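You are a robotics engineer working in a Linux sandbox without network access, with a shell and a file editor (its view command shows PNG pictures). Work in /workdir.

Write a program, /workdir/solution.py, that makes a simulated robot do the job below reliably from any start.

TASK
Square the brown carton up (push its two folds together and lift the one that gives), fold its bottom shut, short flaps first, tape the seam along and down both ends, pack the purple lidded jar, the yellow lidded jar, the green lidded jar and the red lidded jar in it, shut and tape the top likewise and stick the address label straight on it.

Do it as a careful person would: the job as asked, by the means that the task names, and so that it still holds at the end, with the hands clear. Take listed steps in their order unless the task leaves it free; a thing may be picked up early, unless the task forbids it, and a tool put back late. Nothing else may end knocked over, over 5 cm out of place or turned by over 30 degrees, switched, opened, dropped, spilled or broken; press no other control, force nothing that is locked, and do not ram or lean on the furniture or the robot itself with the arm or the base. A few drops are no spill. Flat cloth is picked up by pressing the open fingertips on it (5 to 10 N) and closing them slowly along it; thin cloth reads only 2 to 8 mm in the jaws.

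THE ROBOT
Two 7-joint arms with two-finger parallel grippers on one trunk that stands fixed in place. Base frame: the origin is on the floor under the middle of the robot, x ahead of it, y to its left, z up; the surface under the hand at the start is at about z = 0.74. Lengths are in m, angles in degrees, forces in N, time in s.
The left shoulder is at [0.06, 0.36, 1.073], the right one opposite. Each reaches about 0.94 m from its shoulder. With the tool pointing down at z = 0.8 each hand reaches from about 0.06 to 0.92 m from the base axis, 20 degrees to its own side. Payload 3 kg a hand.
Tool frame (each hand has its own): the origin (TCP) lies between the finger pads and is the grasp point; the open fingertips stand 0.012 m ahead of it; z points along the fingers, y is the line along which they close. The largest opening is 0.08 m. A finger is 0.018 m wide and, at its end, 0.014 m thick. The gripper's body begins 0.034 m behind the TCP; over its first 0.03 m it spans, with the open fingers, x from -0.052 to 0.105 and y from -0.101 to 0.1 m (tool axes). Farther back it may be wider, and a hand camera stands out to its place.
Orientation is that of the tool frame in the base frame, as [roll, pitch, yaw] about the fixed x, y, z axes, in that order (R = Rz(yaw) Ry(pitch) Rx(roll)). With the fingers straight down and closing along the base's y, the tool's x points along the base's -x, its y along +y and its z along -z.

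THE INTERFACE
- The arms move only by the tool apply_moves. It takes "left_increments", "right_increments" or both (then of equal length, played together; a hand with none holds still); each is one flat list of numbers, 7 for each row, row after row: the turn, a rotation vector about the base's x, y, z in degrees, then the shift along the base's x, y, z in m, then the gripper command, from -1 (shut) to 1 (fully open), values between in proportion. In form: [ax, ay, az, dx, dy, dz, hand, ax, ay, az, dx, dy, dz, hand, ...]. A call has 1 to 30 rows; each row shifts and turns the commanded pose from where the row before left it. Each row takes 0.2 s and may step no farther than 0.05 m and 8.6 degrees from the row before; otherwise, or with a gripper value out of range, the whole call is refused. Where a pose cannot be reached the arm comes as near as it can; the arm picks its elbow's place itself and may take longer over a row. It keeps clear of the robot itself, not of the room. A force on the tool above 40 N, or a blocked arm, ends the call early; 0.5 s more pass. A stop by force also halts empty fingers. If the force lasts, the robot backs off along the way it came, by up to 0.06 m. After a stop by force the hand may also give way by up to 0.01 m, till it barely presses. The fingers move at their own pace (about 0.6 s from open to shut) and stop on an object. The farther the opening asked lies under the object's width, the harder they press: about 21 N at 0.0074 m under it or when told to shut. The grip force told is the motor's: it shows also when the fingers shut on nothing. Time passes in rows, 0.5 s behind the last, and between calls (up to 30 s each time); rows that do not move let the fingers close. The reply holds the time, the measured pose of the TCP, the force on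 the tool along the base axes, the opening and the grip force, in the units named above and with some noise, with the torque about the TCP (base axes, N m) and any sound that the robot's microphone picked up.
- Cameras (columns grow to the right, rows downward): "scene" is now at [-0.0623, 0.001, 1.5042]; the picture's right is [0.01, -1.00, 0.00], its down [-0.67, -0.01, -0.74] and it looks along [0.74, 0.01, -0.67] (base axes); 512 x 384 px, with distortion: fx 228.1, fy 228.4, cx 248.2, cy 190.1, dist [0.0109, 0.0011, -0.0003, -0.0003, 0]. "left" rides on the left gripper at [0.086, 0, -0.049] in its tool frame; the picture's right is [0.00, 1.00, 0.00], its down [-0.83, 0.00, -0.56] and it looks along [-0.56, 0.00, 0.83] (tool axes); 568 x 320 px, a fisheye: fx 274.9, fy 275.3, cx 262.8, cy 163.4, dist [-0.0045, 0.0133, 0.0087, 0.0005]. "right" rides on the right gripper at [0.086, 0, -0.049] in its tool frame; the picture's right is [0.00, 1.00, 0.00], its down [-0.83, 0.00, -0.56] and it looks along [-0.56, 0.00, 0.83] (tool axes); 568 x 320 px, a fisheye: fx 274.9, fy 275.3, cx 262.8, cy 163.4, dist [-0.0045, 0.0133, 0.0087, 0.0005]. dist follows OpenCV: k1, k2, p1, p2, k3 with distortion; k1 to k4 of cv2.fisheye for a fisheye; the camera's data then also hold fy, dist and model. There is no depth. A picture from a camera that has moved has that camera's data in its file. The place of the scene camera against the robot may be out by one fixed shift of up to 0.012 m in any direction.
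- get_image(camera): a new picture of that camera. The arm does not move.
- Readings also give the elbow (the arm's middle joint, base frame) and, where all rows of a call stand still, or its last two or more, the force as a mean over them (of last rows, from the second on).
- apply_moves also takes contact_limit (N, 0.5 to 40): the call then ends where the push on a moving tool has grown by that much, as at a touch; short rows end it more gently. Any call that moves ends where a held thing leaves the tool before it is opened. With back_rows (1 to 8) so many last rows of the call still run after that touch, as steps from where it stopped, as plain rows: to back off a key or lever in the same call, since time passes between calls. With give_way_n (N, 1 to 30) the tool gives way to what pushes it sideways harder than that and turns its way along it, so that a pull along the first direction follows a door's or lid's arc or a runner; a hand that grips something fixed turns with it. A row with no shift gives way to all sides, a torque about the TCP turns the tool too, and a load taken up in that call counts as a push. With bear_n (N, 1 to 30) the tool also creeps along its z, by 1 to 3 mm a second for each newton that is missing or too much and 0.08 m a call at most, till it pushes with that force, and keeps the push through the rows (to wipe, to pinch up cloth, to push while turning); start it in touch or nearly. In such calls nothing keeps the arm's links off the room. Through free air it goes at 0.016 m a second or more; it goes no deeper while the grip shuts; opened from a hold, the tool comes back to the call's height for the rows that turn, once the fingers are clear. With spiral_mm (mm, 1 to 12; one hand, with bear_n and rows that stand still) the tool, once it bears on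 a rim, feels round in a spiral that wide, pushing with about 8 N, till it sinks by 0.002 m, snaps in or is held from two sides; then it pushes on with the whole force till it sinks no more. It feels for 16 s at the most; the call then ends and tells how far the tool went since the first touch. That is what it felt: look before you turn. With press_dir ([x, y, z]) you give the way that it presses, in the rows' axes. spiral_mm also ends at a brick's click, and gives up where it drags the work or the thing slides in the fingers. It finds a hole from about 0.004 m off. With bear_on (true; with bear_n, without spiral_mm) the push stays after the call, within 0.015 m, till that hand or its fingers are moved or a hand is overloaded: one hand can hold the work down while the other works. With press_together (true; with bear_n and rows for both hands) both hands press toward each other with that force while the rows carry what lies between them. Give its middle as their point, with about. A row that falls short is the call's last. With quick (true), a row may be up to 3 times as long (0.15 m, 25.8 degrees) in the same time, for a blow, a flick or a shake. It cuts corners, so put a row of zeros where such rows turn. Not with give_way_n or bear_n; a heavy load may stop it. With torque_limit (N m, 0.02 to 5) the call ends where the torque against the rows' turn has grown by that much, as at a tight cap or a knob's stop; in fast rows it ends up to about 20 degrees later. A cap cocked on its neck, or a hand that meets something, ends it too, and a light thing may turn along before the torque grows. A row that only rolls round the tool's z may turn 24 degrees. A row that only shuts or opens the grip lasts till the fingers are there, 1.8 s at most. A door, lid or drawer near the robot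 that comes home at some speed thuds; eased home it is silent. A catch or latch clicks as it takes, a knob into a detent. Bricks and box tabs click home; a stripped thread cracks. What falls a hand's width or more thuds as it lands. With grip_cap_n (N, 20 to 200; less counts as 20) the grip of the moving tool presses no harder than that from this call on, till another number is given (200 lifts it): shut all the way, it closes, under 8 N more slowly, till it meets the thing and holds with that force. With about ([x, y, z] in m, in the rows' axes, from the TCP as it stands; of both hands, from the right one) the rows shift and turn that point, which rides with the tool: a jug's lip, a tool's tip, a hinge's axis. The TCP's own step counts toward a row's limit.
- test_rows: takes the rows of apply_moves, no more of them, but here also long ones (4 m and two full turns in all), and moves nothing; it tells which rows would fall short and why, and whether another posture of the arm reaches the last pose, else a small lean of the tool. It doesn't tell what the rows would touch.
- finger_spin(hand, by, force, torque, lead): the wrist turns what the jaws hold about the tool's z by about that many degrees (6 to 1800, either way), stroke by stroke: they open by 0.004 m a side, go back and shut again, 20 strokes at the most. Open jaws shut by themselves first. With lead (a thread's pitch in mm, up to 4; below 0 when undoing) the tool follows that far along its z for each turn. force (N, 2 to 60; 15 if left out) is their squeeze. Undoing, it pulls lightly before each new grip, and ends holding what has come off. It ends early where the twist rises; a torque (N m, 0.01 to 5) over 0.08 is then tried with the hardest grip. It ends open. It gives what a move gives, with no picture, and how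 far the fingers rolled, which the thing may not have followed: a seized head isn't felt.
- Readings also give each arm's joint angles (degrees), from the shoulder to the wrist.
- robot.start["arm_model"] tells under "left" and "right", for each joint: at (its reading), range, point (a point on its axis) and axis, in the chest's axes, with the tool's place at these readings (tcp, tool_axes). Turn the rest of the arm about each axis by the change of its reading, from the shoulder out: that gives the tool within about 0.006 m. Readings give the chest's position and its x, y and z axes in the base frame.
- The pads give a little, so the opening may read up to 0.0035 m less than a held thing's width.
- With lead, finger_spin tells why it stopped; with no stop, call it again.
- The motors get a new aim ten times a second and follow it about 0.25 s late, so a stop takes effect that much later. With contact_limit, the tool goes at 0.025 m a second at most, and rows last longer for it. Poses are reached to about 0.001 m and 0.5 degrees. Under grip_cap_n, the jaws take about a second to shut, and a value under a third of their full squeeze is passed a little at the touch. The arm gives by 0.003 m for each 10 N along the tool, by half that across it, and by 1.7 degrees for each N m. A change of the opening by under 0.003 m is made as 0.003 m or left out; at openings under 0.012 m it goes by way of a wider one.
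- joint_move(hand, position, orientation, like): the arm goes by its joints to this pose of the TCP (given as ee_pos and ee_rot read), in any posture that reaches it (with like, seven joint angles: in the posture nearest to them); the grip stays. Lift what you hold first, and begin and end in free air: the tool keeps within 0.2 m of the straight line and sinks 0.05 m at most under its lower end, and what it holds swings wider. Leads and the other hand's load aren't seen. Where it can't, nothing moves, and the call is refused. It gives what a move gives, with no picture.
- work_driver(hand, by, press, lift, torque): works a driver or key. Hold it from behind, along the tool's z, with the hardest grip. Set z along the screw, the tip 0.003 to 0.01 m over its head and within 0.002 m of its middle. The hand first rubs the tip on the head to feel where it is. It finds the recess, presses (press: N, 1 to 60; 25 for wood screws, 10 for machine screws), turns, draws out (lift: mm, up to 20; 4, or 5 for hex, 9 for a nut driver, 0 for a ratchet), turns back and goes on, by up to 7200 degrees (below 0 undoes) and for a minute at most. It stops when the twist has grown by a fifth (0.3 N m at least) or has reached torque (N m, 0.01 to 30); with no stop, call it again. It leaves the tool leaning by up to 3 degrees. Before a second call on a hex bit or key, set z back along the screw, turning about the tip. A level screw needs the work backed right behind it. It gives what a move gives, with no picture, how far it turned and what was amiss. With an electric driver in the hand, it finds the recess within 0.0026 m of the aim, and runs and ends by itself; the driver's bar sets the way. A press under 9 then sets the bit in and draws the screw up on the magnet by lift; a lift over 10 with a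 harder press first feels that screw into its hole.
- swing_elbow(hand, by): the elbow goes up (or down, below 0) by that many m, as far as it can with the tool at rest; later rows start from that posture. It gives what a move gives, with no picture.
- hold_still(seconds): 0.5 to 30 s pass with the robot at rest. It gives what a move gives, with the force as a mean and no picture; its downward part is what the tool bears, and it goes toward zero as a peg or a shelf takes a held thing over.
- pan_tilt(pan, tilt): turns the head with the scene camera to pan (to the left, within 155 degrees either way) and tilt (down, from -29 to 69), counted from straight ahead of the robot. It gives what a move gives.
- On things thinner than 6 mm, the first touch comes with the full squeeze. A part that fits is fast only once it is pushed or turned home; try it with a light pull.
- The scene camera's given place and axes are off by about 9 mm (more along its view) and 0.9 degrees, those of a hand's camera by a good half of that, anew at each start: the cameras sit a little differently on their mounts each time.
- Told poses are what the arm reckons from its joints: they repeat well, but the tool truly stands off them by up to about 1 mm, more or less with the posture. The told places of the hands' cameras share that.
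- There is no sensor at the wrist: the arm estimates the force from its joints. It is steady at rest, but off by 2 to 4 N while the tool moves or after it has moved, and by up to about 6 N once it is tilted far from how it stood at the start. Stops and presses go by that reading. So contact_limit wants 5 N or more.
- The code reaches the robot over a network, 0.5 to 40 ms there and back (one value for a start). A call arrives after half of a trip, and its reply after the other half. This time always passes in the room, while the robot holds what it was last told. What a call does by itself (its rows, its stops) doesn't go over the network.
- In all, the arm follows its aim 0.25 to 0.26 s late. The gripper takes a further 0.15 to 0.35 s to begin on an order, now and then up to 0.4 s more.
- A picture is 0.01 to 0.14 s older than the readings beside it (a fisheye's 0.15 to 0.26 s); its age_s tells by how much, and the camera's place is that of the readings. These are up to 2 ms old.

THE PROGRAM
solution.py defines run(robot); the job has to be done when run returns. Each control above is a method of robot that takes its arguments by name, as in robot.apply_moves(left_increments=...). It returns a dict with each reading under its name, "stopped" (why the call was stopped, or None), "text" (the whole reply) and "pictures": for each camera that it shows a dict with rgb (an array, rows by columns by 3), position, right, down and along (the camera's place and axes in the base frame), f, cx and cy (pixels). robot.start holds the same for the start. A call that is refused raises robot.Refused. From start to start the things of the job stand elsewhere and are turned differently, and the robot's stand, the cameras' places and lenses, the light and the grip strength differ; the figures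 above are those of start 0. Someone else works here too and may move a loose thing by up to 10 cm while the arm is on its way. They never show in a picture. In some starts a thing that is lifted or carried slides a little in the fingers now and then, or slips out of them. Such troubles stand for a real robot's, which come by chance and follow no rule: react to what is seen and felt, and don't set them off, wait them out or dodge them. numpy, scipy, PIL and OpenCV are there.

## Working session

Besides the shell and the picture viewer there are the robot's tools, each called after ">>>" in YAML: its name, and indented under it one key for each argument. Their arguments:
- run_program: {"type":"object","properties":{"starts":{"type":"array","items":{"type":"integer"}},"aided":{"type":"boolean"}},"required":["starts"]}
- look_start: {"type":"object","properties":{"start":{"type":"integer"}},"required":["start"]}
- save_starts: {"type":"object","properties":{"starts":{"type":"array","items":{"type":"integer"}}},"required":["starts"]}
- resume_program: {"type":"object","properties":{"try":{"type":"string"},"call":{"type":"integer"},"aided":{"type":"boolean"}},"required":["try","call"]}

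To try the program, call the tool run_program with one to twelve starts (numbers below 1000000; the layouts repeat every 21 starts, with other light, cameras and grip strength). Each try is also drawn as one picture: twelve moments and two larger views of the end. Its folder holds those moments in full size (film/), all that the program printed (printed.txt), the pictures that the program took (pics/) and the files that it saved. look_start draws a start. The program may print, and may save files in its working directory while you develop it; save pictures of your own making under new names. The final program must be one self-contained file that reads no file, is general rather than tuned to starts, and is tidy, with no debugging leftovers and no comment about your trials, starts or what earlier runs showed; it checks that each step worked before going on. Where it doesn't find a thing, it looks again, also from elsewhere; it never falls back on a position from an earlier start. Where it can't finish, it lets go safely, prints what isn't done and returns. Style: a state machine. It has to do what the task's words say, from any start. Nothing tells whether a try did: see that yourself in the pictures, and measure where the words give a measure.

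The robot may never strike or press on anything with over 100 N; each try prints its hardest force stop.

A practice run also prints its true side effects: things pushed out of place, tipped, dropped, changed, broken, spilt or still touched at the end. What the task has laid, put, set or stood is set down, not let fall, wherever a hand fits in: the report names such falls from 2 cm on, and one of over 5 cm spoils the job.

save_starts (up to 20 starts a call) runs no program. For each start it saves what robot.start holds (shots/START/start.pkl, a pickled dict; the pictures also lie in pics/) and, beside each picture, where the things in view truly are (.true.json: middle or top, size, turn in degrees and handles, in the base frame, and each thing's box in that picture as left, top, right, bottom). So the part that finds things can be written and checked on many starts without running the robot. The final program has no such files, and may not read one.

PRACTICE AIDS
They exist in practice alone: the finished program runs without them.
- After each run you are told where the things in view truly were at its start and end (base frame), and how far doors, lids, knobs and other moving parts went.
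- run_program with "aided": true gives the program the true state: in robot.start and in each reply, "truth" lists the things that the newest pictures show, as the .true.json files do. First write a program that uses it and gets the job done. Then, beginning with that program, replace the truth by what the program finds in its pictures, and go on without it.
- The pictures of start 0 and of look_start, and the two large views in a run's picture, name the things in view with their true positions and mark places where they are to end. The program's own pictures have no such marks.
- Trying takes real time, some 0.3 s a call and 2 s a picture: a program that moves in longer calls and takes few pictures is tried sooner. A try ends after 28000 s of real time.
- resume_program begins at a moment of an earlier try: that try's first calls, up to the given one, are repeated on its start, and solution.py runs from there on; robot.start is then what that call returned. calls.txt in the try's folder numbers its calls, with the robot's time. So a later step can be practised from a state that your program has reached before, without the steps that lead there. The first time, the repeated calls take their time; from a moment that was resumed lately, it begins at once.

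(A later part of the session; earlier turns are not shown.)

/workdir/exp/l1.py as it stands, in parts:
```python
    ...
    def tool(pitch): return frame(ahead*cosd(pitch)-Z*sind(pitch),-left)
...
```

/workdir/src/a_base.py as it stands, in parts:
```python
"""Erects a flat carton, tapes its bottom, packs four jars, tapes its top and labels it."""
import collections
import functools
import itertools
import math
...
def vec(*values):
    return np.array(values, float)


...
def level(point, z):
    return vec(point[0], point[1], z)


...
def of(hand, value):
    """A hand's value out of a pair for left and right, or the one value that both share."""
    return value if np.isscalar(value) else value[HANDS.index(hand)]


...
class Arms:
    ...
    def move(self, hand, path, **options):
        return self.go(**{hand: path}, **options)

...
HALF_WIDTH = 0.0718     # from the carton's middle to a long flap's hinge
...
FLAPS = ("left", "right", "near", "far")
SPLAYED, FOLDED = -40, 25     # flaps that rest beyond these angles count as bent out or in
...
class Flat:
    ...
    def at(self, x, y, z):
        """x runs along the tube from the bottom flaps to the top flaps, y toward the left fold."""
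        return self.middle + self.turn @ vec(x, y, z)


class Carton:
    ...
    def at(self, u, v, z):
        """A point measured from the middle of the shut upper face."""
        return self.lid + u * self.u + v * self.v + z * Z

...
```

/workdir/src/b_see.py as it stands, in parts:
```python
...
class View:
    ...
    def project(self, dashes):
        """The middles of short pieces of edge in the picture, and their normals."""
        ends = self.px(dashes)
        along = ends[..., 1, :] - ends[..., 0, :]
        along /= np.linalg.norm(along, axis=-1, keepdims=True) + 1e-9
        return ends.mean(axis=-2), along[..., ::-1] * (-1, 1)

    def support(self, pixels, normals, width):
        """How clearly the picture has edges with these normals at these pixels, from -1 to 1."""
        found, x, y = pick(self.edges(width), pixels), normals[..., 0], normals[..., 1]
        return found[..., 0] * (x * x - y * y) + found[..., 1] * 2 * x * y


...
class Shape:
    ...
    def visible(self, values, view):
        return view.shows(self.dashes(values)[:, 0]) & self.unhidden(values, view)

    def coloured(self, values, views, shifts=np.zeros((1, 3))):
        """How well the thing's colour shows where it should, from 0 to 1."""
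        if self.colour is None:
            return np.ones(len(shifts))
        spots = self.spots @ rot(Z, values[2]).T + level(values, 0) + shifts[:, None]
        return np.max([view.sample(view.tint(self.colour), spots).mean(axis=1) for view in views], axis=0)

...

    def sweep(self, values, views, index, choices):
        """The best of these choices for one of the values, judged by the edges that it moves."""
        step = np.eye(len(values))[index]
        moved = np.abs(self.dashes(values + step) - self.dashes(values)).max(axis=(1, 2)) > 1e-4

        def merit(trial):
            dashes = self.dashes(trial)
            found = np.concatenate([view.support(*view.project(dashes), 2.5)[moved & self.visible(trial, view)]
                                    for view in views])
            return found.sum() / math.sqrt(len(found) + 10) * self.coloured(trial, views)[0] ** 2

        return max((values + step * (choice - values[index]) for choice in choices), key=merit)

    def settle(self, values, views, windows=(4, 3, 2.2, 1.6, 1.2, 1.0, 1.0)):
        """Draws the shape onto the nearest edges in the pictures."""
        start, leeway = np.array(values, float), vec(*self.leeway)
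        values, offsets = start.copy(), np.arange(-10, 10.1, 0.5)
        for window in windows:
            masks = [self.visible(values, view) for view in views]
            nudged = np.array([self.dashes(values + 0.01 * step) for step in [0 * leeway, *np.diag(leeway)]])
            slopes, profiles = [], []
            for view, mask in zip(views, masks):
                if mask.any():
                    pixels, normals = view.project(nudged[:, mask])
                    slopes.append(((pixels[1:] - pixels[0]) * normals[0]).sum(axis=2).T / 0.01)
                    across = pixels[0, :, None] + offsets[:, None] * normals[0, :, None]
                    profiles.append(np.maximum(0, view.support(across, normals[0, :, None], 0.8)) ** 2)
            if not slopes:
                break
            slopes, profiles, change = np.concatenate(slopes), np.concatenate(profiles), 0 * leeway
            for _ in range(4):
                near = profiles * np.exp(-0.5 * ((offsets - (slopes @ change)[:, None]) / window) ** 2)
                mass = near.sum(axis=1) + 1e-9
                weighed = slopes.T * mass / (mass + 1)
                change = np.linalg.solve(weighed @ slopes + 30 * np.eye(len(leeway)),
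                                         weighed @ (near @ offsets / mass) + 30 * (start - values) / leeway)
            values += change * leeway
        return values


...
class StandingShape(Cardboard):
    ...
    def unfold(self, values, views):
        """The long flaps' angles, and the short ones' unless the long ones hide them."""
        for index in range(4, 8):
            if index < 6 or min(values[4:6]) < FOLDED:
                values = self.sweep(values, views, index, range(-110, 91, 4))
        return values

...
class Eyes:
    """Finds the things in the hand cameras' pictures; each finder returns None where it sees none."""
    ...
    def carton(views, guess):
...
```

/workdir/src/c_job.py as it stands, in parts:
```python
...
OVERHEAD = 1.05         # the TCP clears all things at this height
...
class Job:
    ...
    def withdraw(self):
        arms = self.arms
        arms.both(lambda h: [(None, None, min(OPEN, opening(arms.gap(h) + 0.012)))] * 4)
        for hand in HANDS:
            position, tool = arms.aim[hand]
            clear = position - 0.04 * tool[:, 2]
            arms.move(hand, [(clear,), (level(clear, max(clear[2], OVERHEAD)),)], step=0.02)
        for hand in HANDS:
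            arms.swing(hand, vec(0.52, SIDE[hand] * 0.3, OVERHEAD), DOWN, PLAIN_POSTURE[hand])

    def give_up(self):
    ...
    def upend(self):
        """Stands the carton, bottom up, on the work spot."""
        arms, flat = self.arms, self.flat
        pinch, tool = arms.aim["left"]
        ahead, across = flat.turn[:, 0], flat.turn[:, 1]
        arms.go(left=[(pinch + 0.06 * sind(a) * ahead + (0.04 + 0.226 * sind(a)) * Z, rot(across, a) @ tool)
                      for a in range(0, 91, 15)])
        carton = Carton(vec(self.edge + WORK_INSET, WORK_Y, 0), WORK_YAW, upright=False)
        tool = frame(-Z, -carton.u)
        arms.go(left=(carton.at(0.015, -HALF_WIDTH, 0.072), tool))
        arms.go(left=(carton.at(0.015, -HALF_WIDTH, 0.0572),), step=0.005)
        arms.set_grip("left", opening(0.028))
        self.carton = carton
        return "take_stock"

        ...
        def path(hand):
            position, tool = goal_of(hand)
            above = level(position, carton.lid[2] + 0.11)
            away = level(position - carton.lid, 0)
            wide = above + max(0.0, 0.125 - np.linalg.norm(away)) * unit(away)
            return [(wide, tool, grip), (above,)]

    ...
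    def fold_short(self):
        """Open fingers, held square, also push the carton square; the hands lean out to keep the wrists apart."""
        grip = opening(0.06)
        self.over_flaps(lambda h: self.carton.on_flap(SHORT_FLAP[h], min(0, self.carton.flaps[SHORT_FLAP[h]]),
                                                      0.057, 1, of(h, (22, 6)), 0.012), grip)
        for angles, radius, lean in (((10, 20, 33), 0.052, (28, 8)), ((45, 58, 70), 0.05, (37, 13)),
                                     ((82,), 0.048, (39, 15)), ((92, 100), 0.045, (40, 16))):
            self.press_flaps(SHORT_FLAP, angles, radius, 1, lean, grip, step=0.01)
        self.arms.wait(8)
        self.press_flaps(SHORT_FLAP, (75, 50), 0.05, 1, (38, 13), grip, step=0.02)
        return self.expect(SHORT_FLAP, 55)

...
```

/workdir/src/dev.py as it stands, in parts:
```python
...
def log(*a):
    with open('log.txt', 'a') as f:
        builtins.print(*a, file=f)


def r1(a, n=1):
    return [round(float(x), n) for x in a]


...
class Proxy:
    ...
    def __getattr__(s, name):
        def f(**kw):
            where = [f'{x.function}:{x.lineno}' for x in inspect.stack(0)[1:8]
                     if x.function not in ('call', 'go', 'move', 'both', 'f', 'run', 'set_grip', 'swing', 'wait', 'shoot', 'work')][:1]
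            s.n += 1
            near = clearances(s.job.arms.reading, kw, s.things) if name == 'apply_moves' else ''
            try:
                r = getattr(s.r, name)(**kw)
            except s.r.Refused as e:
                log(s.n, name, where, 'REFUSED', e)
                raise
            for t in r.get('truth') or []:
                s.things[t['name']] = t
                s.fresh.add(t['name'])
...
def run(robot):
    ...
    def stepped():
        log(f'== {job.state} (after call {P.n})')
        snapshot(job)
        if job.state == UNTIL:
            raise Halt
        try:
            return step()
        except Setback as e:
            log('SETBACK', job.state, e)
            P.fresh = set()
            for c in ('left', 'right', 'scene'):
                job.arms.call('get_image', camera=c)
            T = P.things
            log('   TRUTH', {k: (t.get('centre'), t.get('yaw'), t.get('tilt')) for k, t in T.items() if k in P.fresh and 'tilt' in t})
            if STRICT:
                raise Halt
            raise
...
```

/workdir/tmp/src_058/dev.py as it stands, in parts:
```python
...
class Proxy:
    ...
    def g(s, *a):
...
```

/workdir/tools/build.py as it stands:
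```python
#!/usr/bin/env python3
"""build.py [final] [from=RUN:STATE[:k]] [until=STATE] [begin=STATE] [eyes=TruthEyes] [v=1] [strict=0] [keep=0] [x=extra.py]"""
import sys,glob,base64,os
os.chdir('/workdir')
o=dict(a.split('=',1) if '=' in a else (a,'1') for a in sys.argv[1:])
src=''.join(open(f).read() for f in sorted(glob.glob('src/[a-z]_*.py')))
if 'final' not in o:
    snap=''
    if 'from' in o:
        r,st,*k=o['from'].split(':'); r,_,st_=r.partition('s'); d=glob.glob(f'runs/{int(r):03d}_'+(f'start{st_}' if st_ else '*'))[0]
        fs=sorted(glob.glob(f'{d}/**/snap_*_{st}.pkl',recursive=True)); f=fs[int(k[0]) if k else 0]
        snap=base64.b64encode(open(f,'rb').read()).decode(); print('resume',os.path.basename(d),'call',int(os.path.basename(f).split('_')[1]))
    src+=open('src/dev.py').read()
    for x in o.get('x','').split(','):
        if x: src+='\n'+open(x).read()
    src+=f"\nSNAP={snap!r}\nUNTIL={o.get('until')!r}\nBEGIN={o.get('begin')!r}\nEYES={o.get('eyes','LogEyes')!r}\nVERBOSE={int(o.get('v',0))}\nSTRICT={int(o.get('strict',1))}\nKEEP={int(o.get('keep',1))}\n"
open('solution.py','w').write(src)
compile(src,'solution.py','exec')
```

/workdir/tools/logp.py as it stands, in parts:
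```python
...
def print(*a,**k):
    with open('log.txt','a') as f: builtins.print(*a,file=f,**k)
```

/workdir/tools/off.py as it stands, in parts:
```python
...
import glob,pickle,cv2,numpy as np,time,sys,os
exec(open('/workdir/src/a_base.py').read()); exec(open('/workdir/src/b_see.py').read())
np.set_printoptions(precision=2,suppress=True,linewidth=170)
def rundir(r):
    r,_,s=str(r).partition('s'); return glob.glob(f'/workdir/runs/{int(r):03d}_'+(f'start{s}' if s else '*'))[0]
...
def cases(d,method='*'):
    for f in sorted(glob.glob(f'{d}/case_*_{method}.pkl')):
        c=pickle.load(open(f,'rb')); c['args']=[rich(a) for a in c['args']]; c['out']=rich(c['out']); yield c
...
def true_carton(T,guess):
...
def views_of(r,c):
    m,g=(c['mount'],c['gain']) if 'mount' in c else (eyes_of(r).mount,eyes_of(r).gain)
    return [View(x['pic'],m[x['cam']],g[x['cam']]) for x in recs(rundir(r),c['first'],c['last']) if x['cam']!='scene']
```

```bash
cd /workdir; python3 - <<'E'
import re
p='src/b_see.py'; s=open(p).read()
old=s[s.index('    def sweep(self'):s.index('    def settle(self')]
new='''    def sweep(self, values, views, index, choices, trust=1.0):
        """The best of these choices for one value, judged by the edges that it moves; `trust` favours small changes."""
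        step = np.eye(len(values))[index]
        moved = np.abs(self.dashes(values + step) - self.dashes(values)).max(axis=(1, 2)) > 5e-4

        def merit(trial):
            dashes = self.dashes(trial)[moved]
            found = np.concatenate([view.support(*view.project(dashes), 2.5)[self.visible(trial, view)[moved]]
                                    for view in views])
            weight = trust if abs(trial[index] - values[index]) < 15 else 1.0
            return max(0.1, (found - 0.15).sum()) * weight * self.coloured(trial, views)[0] ** 2

        return max((values + step * (choice - values[index]) for choice in choices), key=merit)

'''
s=s.replace(old,new)
s=s.replace('''                values = self.sweep(values, views, index, range(-110, 91, 4))''',
'''                values = self.sweep(values, views, index, range(-100, 91 if values[index] > 66 else 71, 2), 1.6)''')
open(p,'w').write(s)
p='src/c_job.py'; s=open(p).read()
s=s.replace('''            clear = position - 0.04 * tool[:, 2]
            arms.move(hand, [(clear,), (level(clear, max(clear[2], OVERHEAD)),)], step=0.02)
''','''            clear = position - 0.04 * tool[:, 2]
            if position[2] < OVERHEAD - 0.03:
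                with contextlib.suppress(Setback):      # a stretched arm rises as far as it can
                    arms.move(hand, [(clear,), (level(clear, OVERHEAD),)], step=0.02)
''')
s=s.replace("carton.at(0.015, -HALF_WIDTH, 0.072)","carton.at(0.007, -HALF_WIDTH, 0.072)").replace("carton.at(0.015, -HALF_WIDTH, 0.0572)","carton.at(0.007, -HALF_WIDTH, 0.0572)")
s=s.replace("0.057, 1, of(h, (22, 6)), 0.012), grip)","0.057, 1, of(h, (22, 1)), 0.012), grip)")
open(p,'w').write(s)
p='src/a_base.py'; s=open(p).read()
s=s.replace("import collections\n","import collections\nimport contextlib\n")
open(p,'w').write(s)
E
cat > tmp/v12.py <<'E'
import sys; sys.path.insert(0,'/workdir/tools')
import off; from off import *
N=[]; off.note=lambda *a: N.append(a)
rng=np.random.default_rng(0)
for r in sys.argv[2:]:
  for c in cases(rundir(r),'carton'):
    t=c['out']; g=c['args'][0]; views=views_of(r,c); t0=time.time()
    if sys.argv[1]=='wrong': g.flaps={k:float(rng.choice([-60,0,50,90])) for k in FLAPS}
    o=Eyes.carton(views,g)
    try: T=true_carton(c['things'],g); tf=[round(T.flaps[k]) if T.flaps[k]==T.flaps[k] else None for k in FLAPS]
    except KeyError: tf=None
    print(r,c['first'],[round(g.flaps[k]) for k in FLAPS],'->',o and [round(o.flaps[k]) for k in FLAPS],'true',tf,[round(n[2],2) for n in N],f'{time.time()-t0:.1f}s'); N.clear()
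E
python3 tmp/v12.py ok 59s4 59s5; python3 tmp/v12.py wrong 59s4 59s5;  python3 tmp/v8.py 0.01 flat,gun 58s1 58s2 58s3
```

```text
59s4 77 [0, 0, 0, 0] -> [3, 1, -1, -2] true [0, 0, 0, 0] [np.float64(0.46)] 2.5s
59s4 91 [92, 1, -1, -2] -> [92, 0, -1, -2] true [0, -1, 0, -1] [np.float64(0.46)] 2.3s
59s4 104 [-52, -52, -1, -2] -> [-52, -51, -1, -3] true [-52, -52, 0, -1] [np.float64(0.48)] 2.3s
59s5 77 [0, 0, 0, 0] -> [2, 0, -2, -2] true [0, -1, 0, 0] [np.float64(0.45)] 2.2s
59s5 90 [-52, -52, -2, -2] -> [-51, -52, 0, -2] true [-51, -52, 0, 0] [np.float64(0.48)] 2.2s
59s5 102 [-51, -52, 55, 55] -> [-51, -52, 62, 60] true [-51, -52, 60, 60] [np.float64(0.47)] 2.0s
59s5 131 [45, 45, 62, 60] -> [52, 52, 54, 56] true [53, 52, 89, 89] [np.float64(0.38)] 1.2s
59s5 185 [90, 90, 90, 90] -> [90, 90, 90, 90] true [90, 90, 90, 90] [np.float64(0.45)] 1.4s
59s5 193 [90, 90, 90, 90] -> [90, 90, 90, 90] true [90, 90, 90, 90] [np.float64(0.46)] 1.3s
59s5 213 [0, 0, 0, 0] -> [2, 2, 0, -1] true [1, 0, 0, 0] [np.float64(0.49)] 2.0s
59s5 226 [-70, -70, 0, -1] -> [-70, -70, -1, -1] true [-70, -70, 0, 0] [np.float64(0.53)] 2.0s
59s5 239 [-70, -70, -65, -65] -> [-70, -70, -70, -60] true [-70, -70, -71, -60] [np.float64(0.58)] 2.1s
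59s5 262 [-70, -70, -70, -59] -> [-70, -70, -70, -59] true [-70, -70, -71, -60] [np.float64(0.56)] 2.2s
59s5 285 [-70, -70, -70, -59] -> [-69, -70, -70, -59] true [-70, -70, -71, -60] [np.float64(0.56)] 2.1s
59s5 308 [-69, -70, -70, -59] -> [-70, -71, -70, -60] true [-70, -70, -71, -60] [np.float64(0.52)] 2.1s
59s5 331 [-70, -71, -70, -60] -> [-70, -70, -70, -60] true [-70, -70, -71, -60] [np.float64(0.52)] 2.2s
59s5 342 [-70, -70, 6, 6] -> [-69, -70, 7, 5] true [-70, -70, 7, 6] [np.float64(0.47)] 2.1s
59s5 354 [-69, -70, 55, 55] -> [-70, -70, 48, 57] true [-70, -70, 47, 56] [np.float64(0.47)] 2.1s
59s5 383 [45, 45, 48, 57] -> [36, 41, 55, 50] true [36, 41, 88, 88] [np.float64(0.4)] 1.2s
59s5 437 [90, 90, 90, 90] -> [90, 90, 90, 90] true [90, 90, 90, 90] [np.float64(0.47)] 1.4s
59s5 445 [90, 90, 90, 90] -> [90, 90, 90, 90] true [90, 90, 90, 90] [np.float64(0.46)] 1.5s
59s5 483 [90, 90, 90, 90] -> [90, 90, 90, 90] true [90, 90, 90, 90] [np.float64(0.44)] 1.4s
59s4 77 [90, 50, 50, 0] -> [3, 1, -1, -2] true [0, 0, 0, 0] [np.float64(0.46)] 2.4s
59s4 91 [0, -60, -60, -60] -> [2, 0, -1, -2] true [0, -1, 0, -1] [np.float64(0.48)] 2.2s
59s4 104 [-60, 90, 50, 90] -> [-52, -51, -1, -3] true [-52, -52, 0, -1] [np.float64(0.48)] 2.4s
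59s5 77 [50, 50, 90, 50] -> [2, 0, -2, -2] true [0, -1, 0, 0] [np.float64(0.45)] 2.3s
59s5 90 [50, 50, 50, 90] -> [-51, -52, 0, -2] true [-51, -52, 0, 0] [np.float64(0.48)] 2.2s
59s5 102 [0, 90, 50, -60] -> [-51, -52, 62, 60] true [-51, -52, 60, 60] [np.float64(0.47)] 2.3s
59s5 131 [0, 90, 50, -60] -> [52, 52, 54, -45] true [53, 52, 89, 89] [np.float64(0.38)] 1.2s
59s5 185 [90, 50, 90, -60] -> [52, 51, 80, -55] true [90, 90, 90, 90] [np.float64(0.34)] 1.3s
59s5 193 [-60, 90, -60, 50] -> [54, 74, -66, 48] true [90, 90, 90, 90] [np.float64(0.36)] 1.4s
59s5 213 [-60, 0, 0, 0] -> [2, 2, 0, -1] true [1, 0, 0, 0] [np.float64(0.49)] 2.2s
59s5 226 [0, -60, -60, -60] -> [-70, -70, -1, -1] true [-70, -70, 0, 0] [np.float64(0.53)] 2.1s
59s5 239 [-60, 50, 50, 50] -> [-70, -70, -70, 37] true [-70, -70, -71, -60] [np.float64(0.54)] 2.1s
59s5 262 [0, 50, 90, 0] -> [-69, 52, 21, -25] true [-70, -70, -71, -60] [np.float64(0.38)] 2.1s
59s5 285 [0, 90, 90, 90] -> [-69, -70, -70, -59] true [-70, -70, -71, -60] [np.float64(0.56)] 2.2s
59s5 308 [0, 50, 90, 50] -> [71, 41, 85, 37] true [-70, -70, -71, -60] [np.float64(0.27), np.float64(0.37)] 7.4s
59s5 331 [90, 50, 50, 0] -> [-70, -70, -70, -60] true [-70, -70, -71, -60] [np.float64(0.52)] 2.3s
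59s5 342 [90, -60, 50, 50] -> [-69, -70, 7, 5] true [-70, -70, 7, 6] [np.float64(0.47)] 2.1s
59s5 354 [90, 50, 0, 0] -> [-70, -70, 48, 57] true [-70, -70, 47, 56] [np.float64(0.47)] 2.1s
59s5 383 [0, 0, 50, 90] -> [36, 41, 55, 88] true [36, 41, 88, 88] [np.float64(0.44)] 1.2s
59s5 437 [-60, 90, 50, 0] -> None true [90, 90, 90, 90] [np.float64(0.3), np.float64(0.3)] 7.9s
59s5 445 [50, 50, 0, 0] -> [52, 17, 20, 29] true [90, 90, 90, 90] [np.float64(0.36)] 2.1s
59s5 483 [50, 50, 50, 0] -> None true [90, 90, 90, 90] [np.float64(0.28), np.float64(0.29)] 7.1s
58s1 {'left': array([1.02, 1.  , 0.98]), 'right': array([1.06, 0.99, 0.92])}
   23 flat [-0.4 -0.5  0.1  0.7] [[0.56]] 0.8s
   31 flat [-0.8  0.   0.2  0.6] [[0.53]] 0.6s
   53 flat [-0.9 -0.1  0.1  0.1] [[0.47]] 0.6s
   136 gun [ 1.  -1.5 -0.5] [[0.7], [0.9800000190734863]] 0.3s
   140 gun [ 0.1 -1.1 -0.8] [[0.68], [1.0]] 0.3s
   158 gun None [[0.1], [0.3100000023841858]] 0.3s
58s2 {'left': array([0.97, 1.02, 1.03]), 'right': array([1.05, 0.99, 0.94])}
   23 flat [-0.9 -0.3 -0.5  0.8] [[0.53]] 0.6s
   31 flat [-1.1 -0.2  0.1  1. ] [[0.51]] 0.6s
   54 flat [-1.8 -0.6  0.1  0.8] [[0.44]] 0.6s
   138 gun [-0.5  0.4 -1.5] [[0.71], [0.9900000095367432]] 0.3s
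   142 gun [-0.5 -0.1 -0.3] [[0.71], [0.9900000095367432]] 0.3s
   185 gun [-0.3 -0.5 -0.3] [[0.69], [0.9900000095367432]] 0.3s
   407 gun [-0.4  0.6 -1.9] [[0.73], [0.9900000095367432]] 0.3s
   410 gun [-0.2 -0.3 -0.7] [[0.72], [1.0]] 0.3s
   452 gun [ 0.8 -1.3 -0.4] [[0.69], [0.9900000095367432]] 0.3s
58s3 {'left': array([1.01, 1.01, 0.97]), 'right': array([1.06, 0.99, 0.92])}
   23 flat [-1.3 -0.7 -0.1  0.7] [[0.53]] 0.7s
   31 flat [-1.4 -0.1 -0.4  0.4] [[0.5]] 0.7s
   54 flat [-1.5 -0.3 -0.3  0. ] [[0.44]] 0.7s
   137 gun [-0.6 -0.3 -1.6] [[0.74], [0.9700000286102295]] 0.3s
   141 gun [-1.  -1.2 -0.6] [[0.75], [0.9900000095367432]] 0.3s
   184 gun [-0.8 -1.2  0.1] [[0.69], [0.9700000286102295]] 0.3s
```

```bash
cd /workdir; python3 - <<'E'
p='src/b_see.py'; s=open(p).read()
s=s.replace("91 if values[index] > 66 else 71","91 if values[index] > FOLDED else 71")
open(p,'w').write(s)
p='src/dev.py'; s=open(p).read()
s=s.replace('''            s.n += 1
            near =''','''            if name == 'apply_moves' and where and where[0].startswith('draw_near'):
                s.n += 1
                T = {t['name']: t for t in s.r.get_image(camera='right').get('truth') or []}
                log('   PEEK', [(t['centre'], t['yaw']) for k, t in T.items() if k == 'brown carton'])
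            s.n += 1
            near =''')
s=s.replace("""            log('   TRUTH', {k: (t.get('centre'), t.get('yaw'), t.get('tilt')) for k, t in T.items() if k in P.fresh and 'tilt' in t})""",
"""            log('   TRUTH', ' '.join(f"{k.split()[0 if 'jar' in k else -1]}{r1(1000 * vec(*t['centre']), None)}y{t['yaw']:.0f}t{t['tilt']}".replace(', ', ',')
                                     for k, t in T.items() if k in P.fresh and 'tilt' in t and k.split()[-1] in ('jar', 'gun', 'carton', 'label')))""")
open(p,'w').write(s)
E
python3 tools/build.py strict=0; df -h /workdir | tail -1; du -sh runs
```

```text
/dev/vda        252G  1.8G   80G   3% /
324M	runs
```

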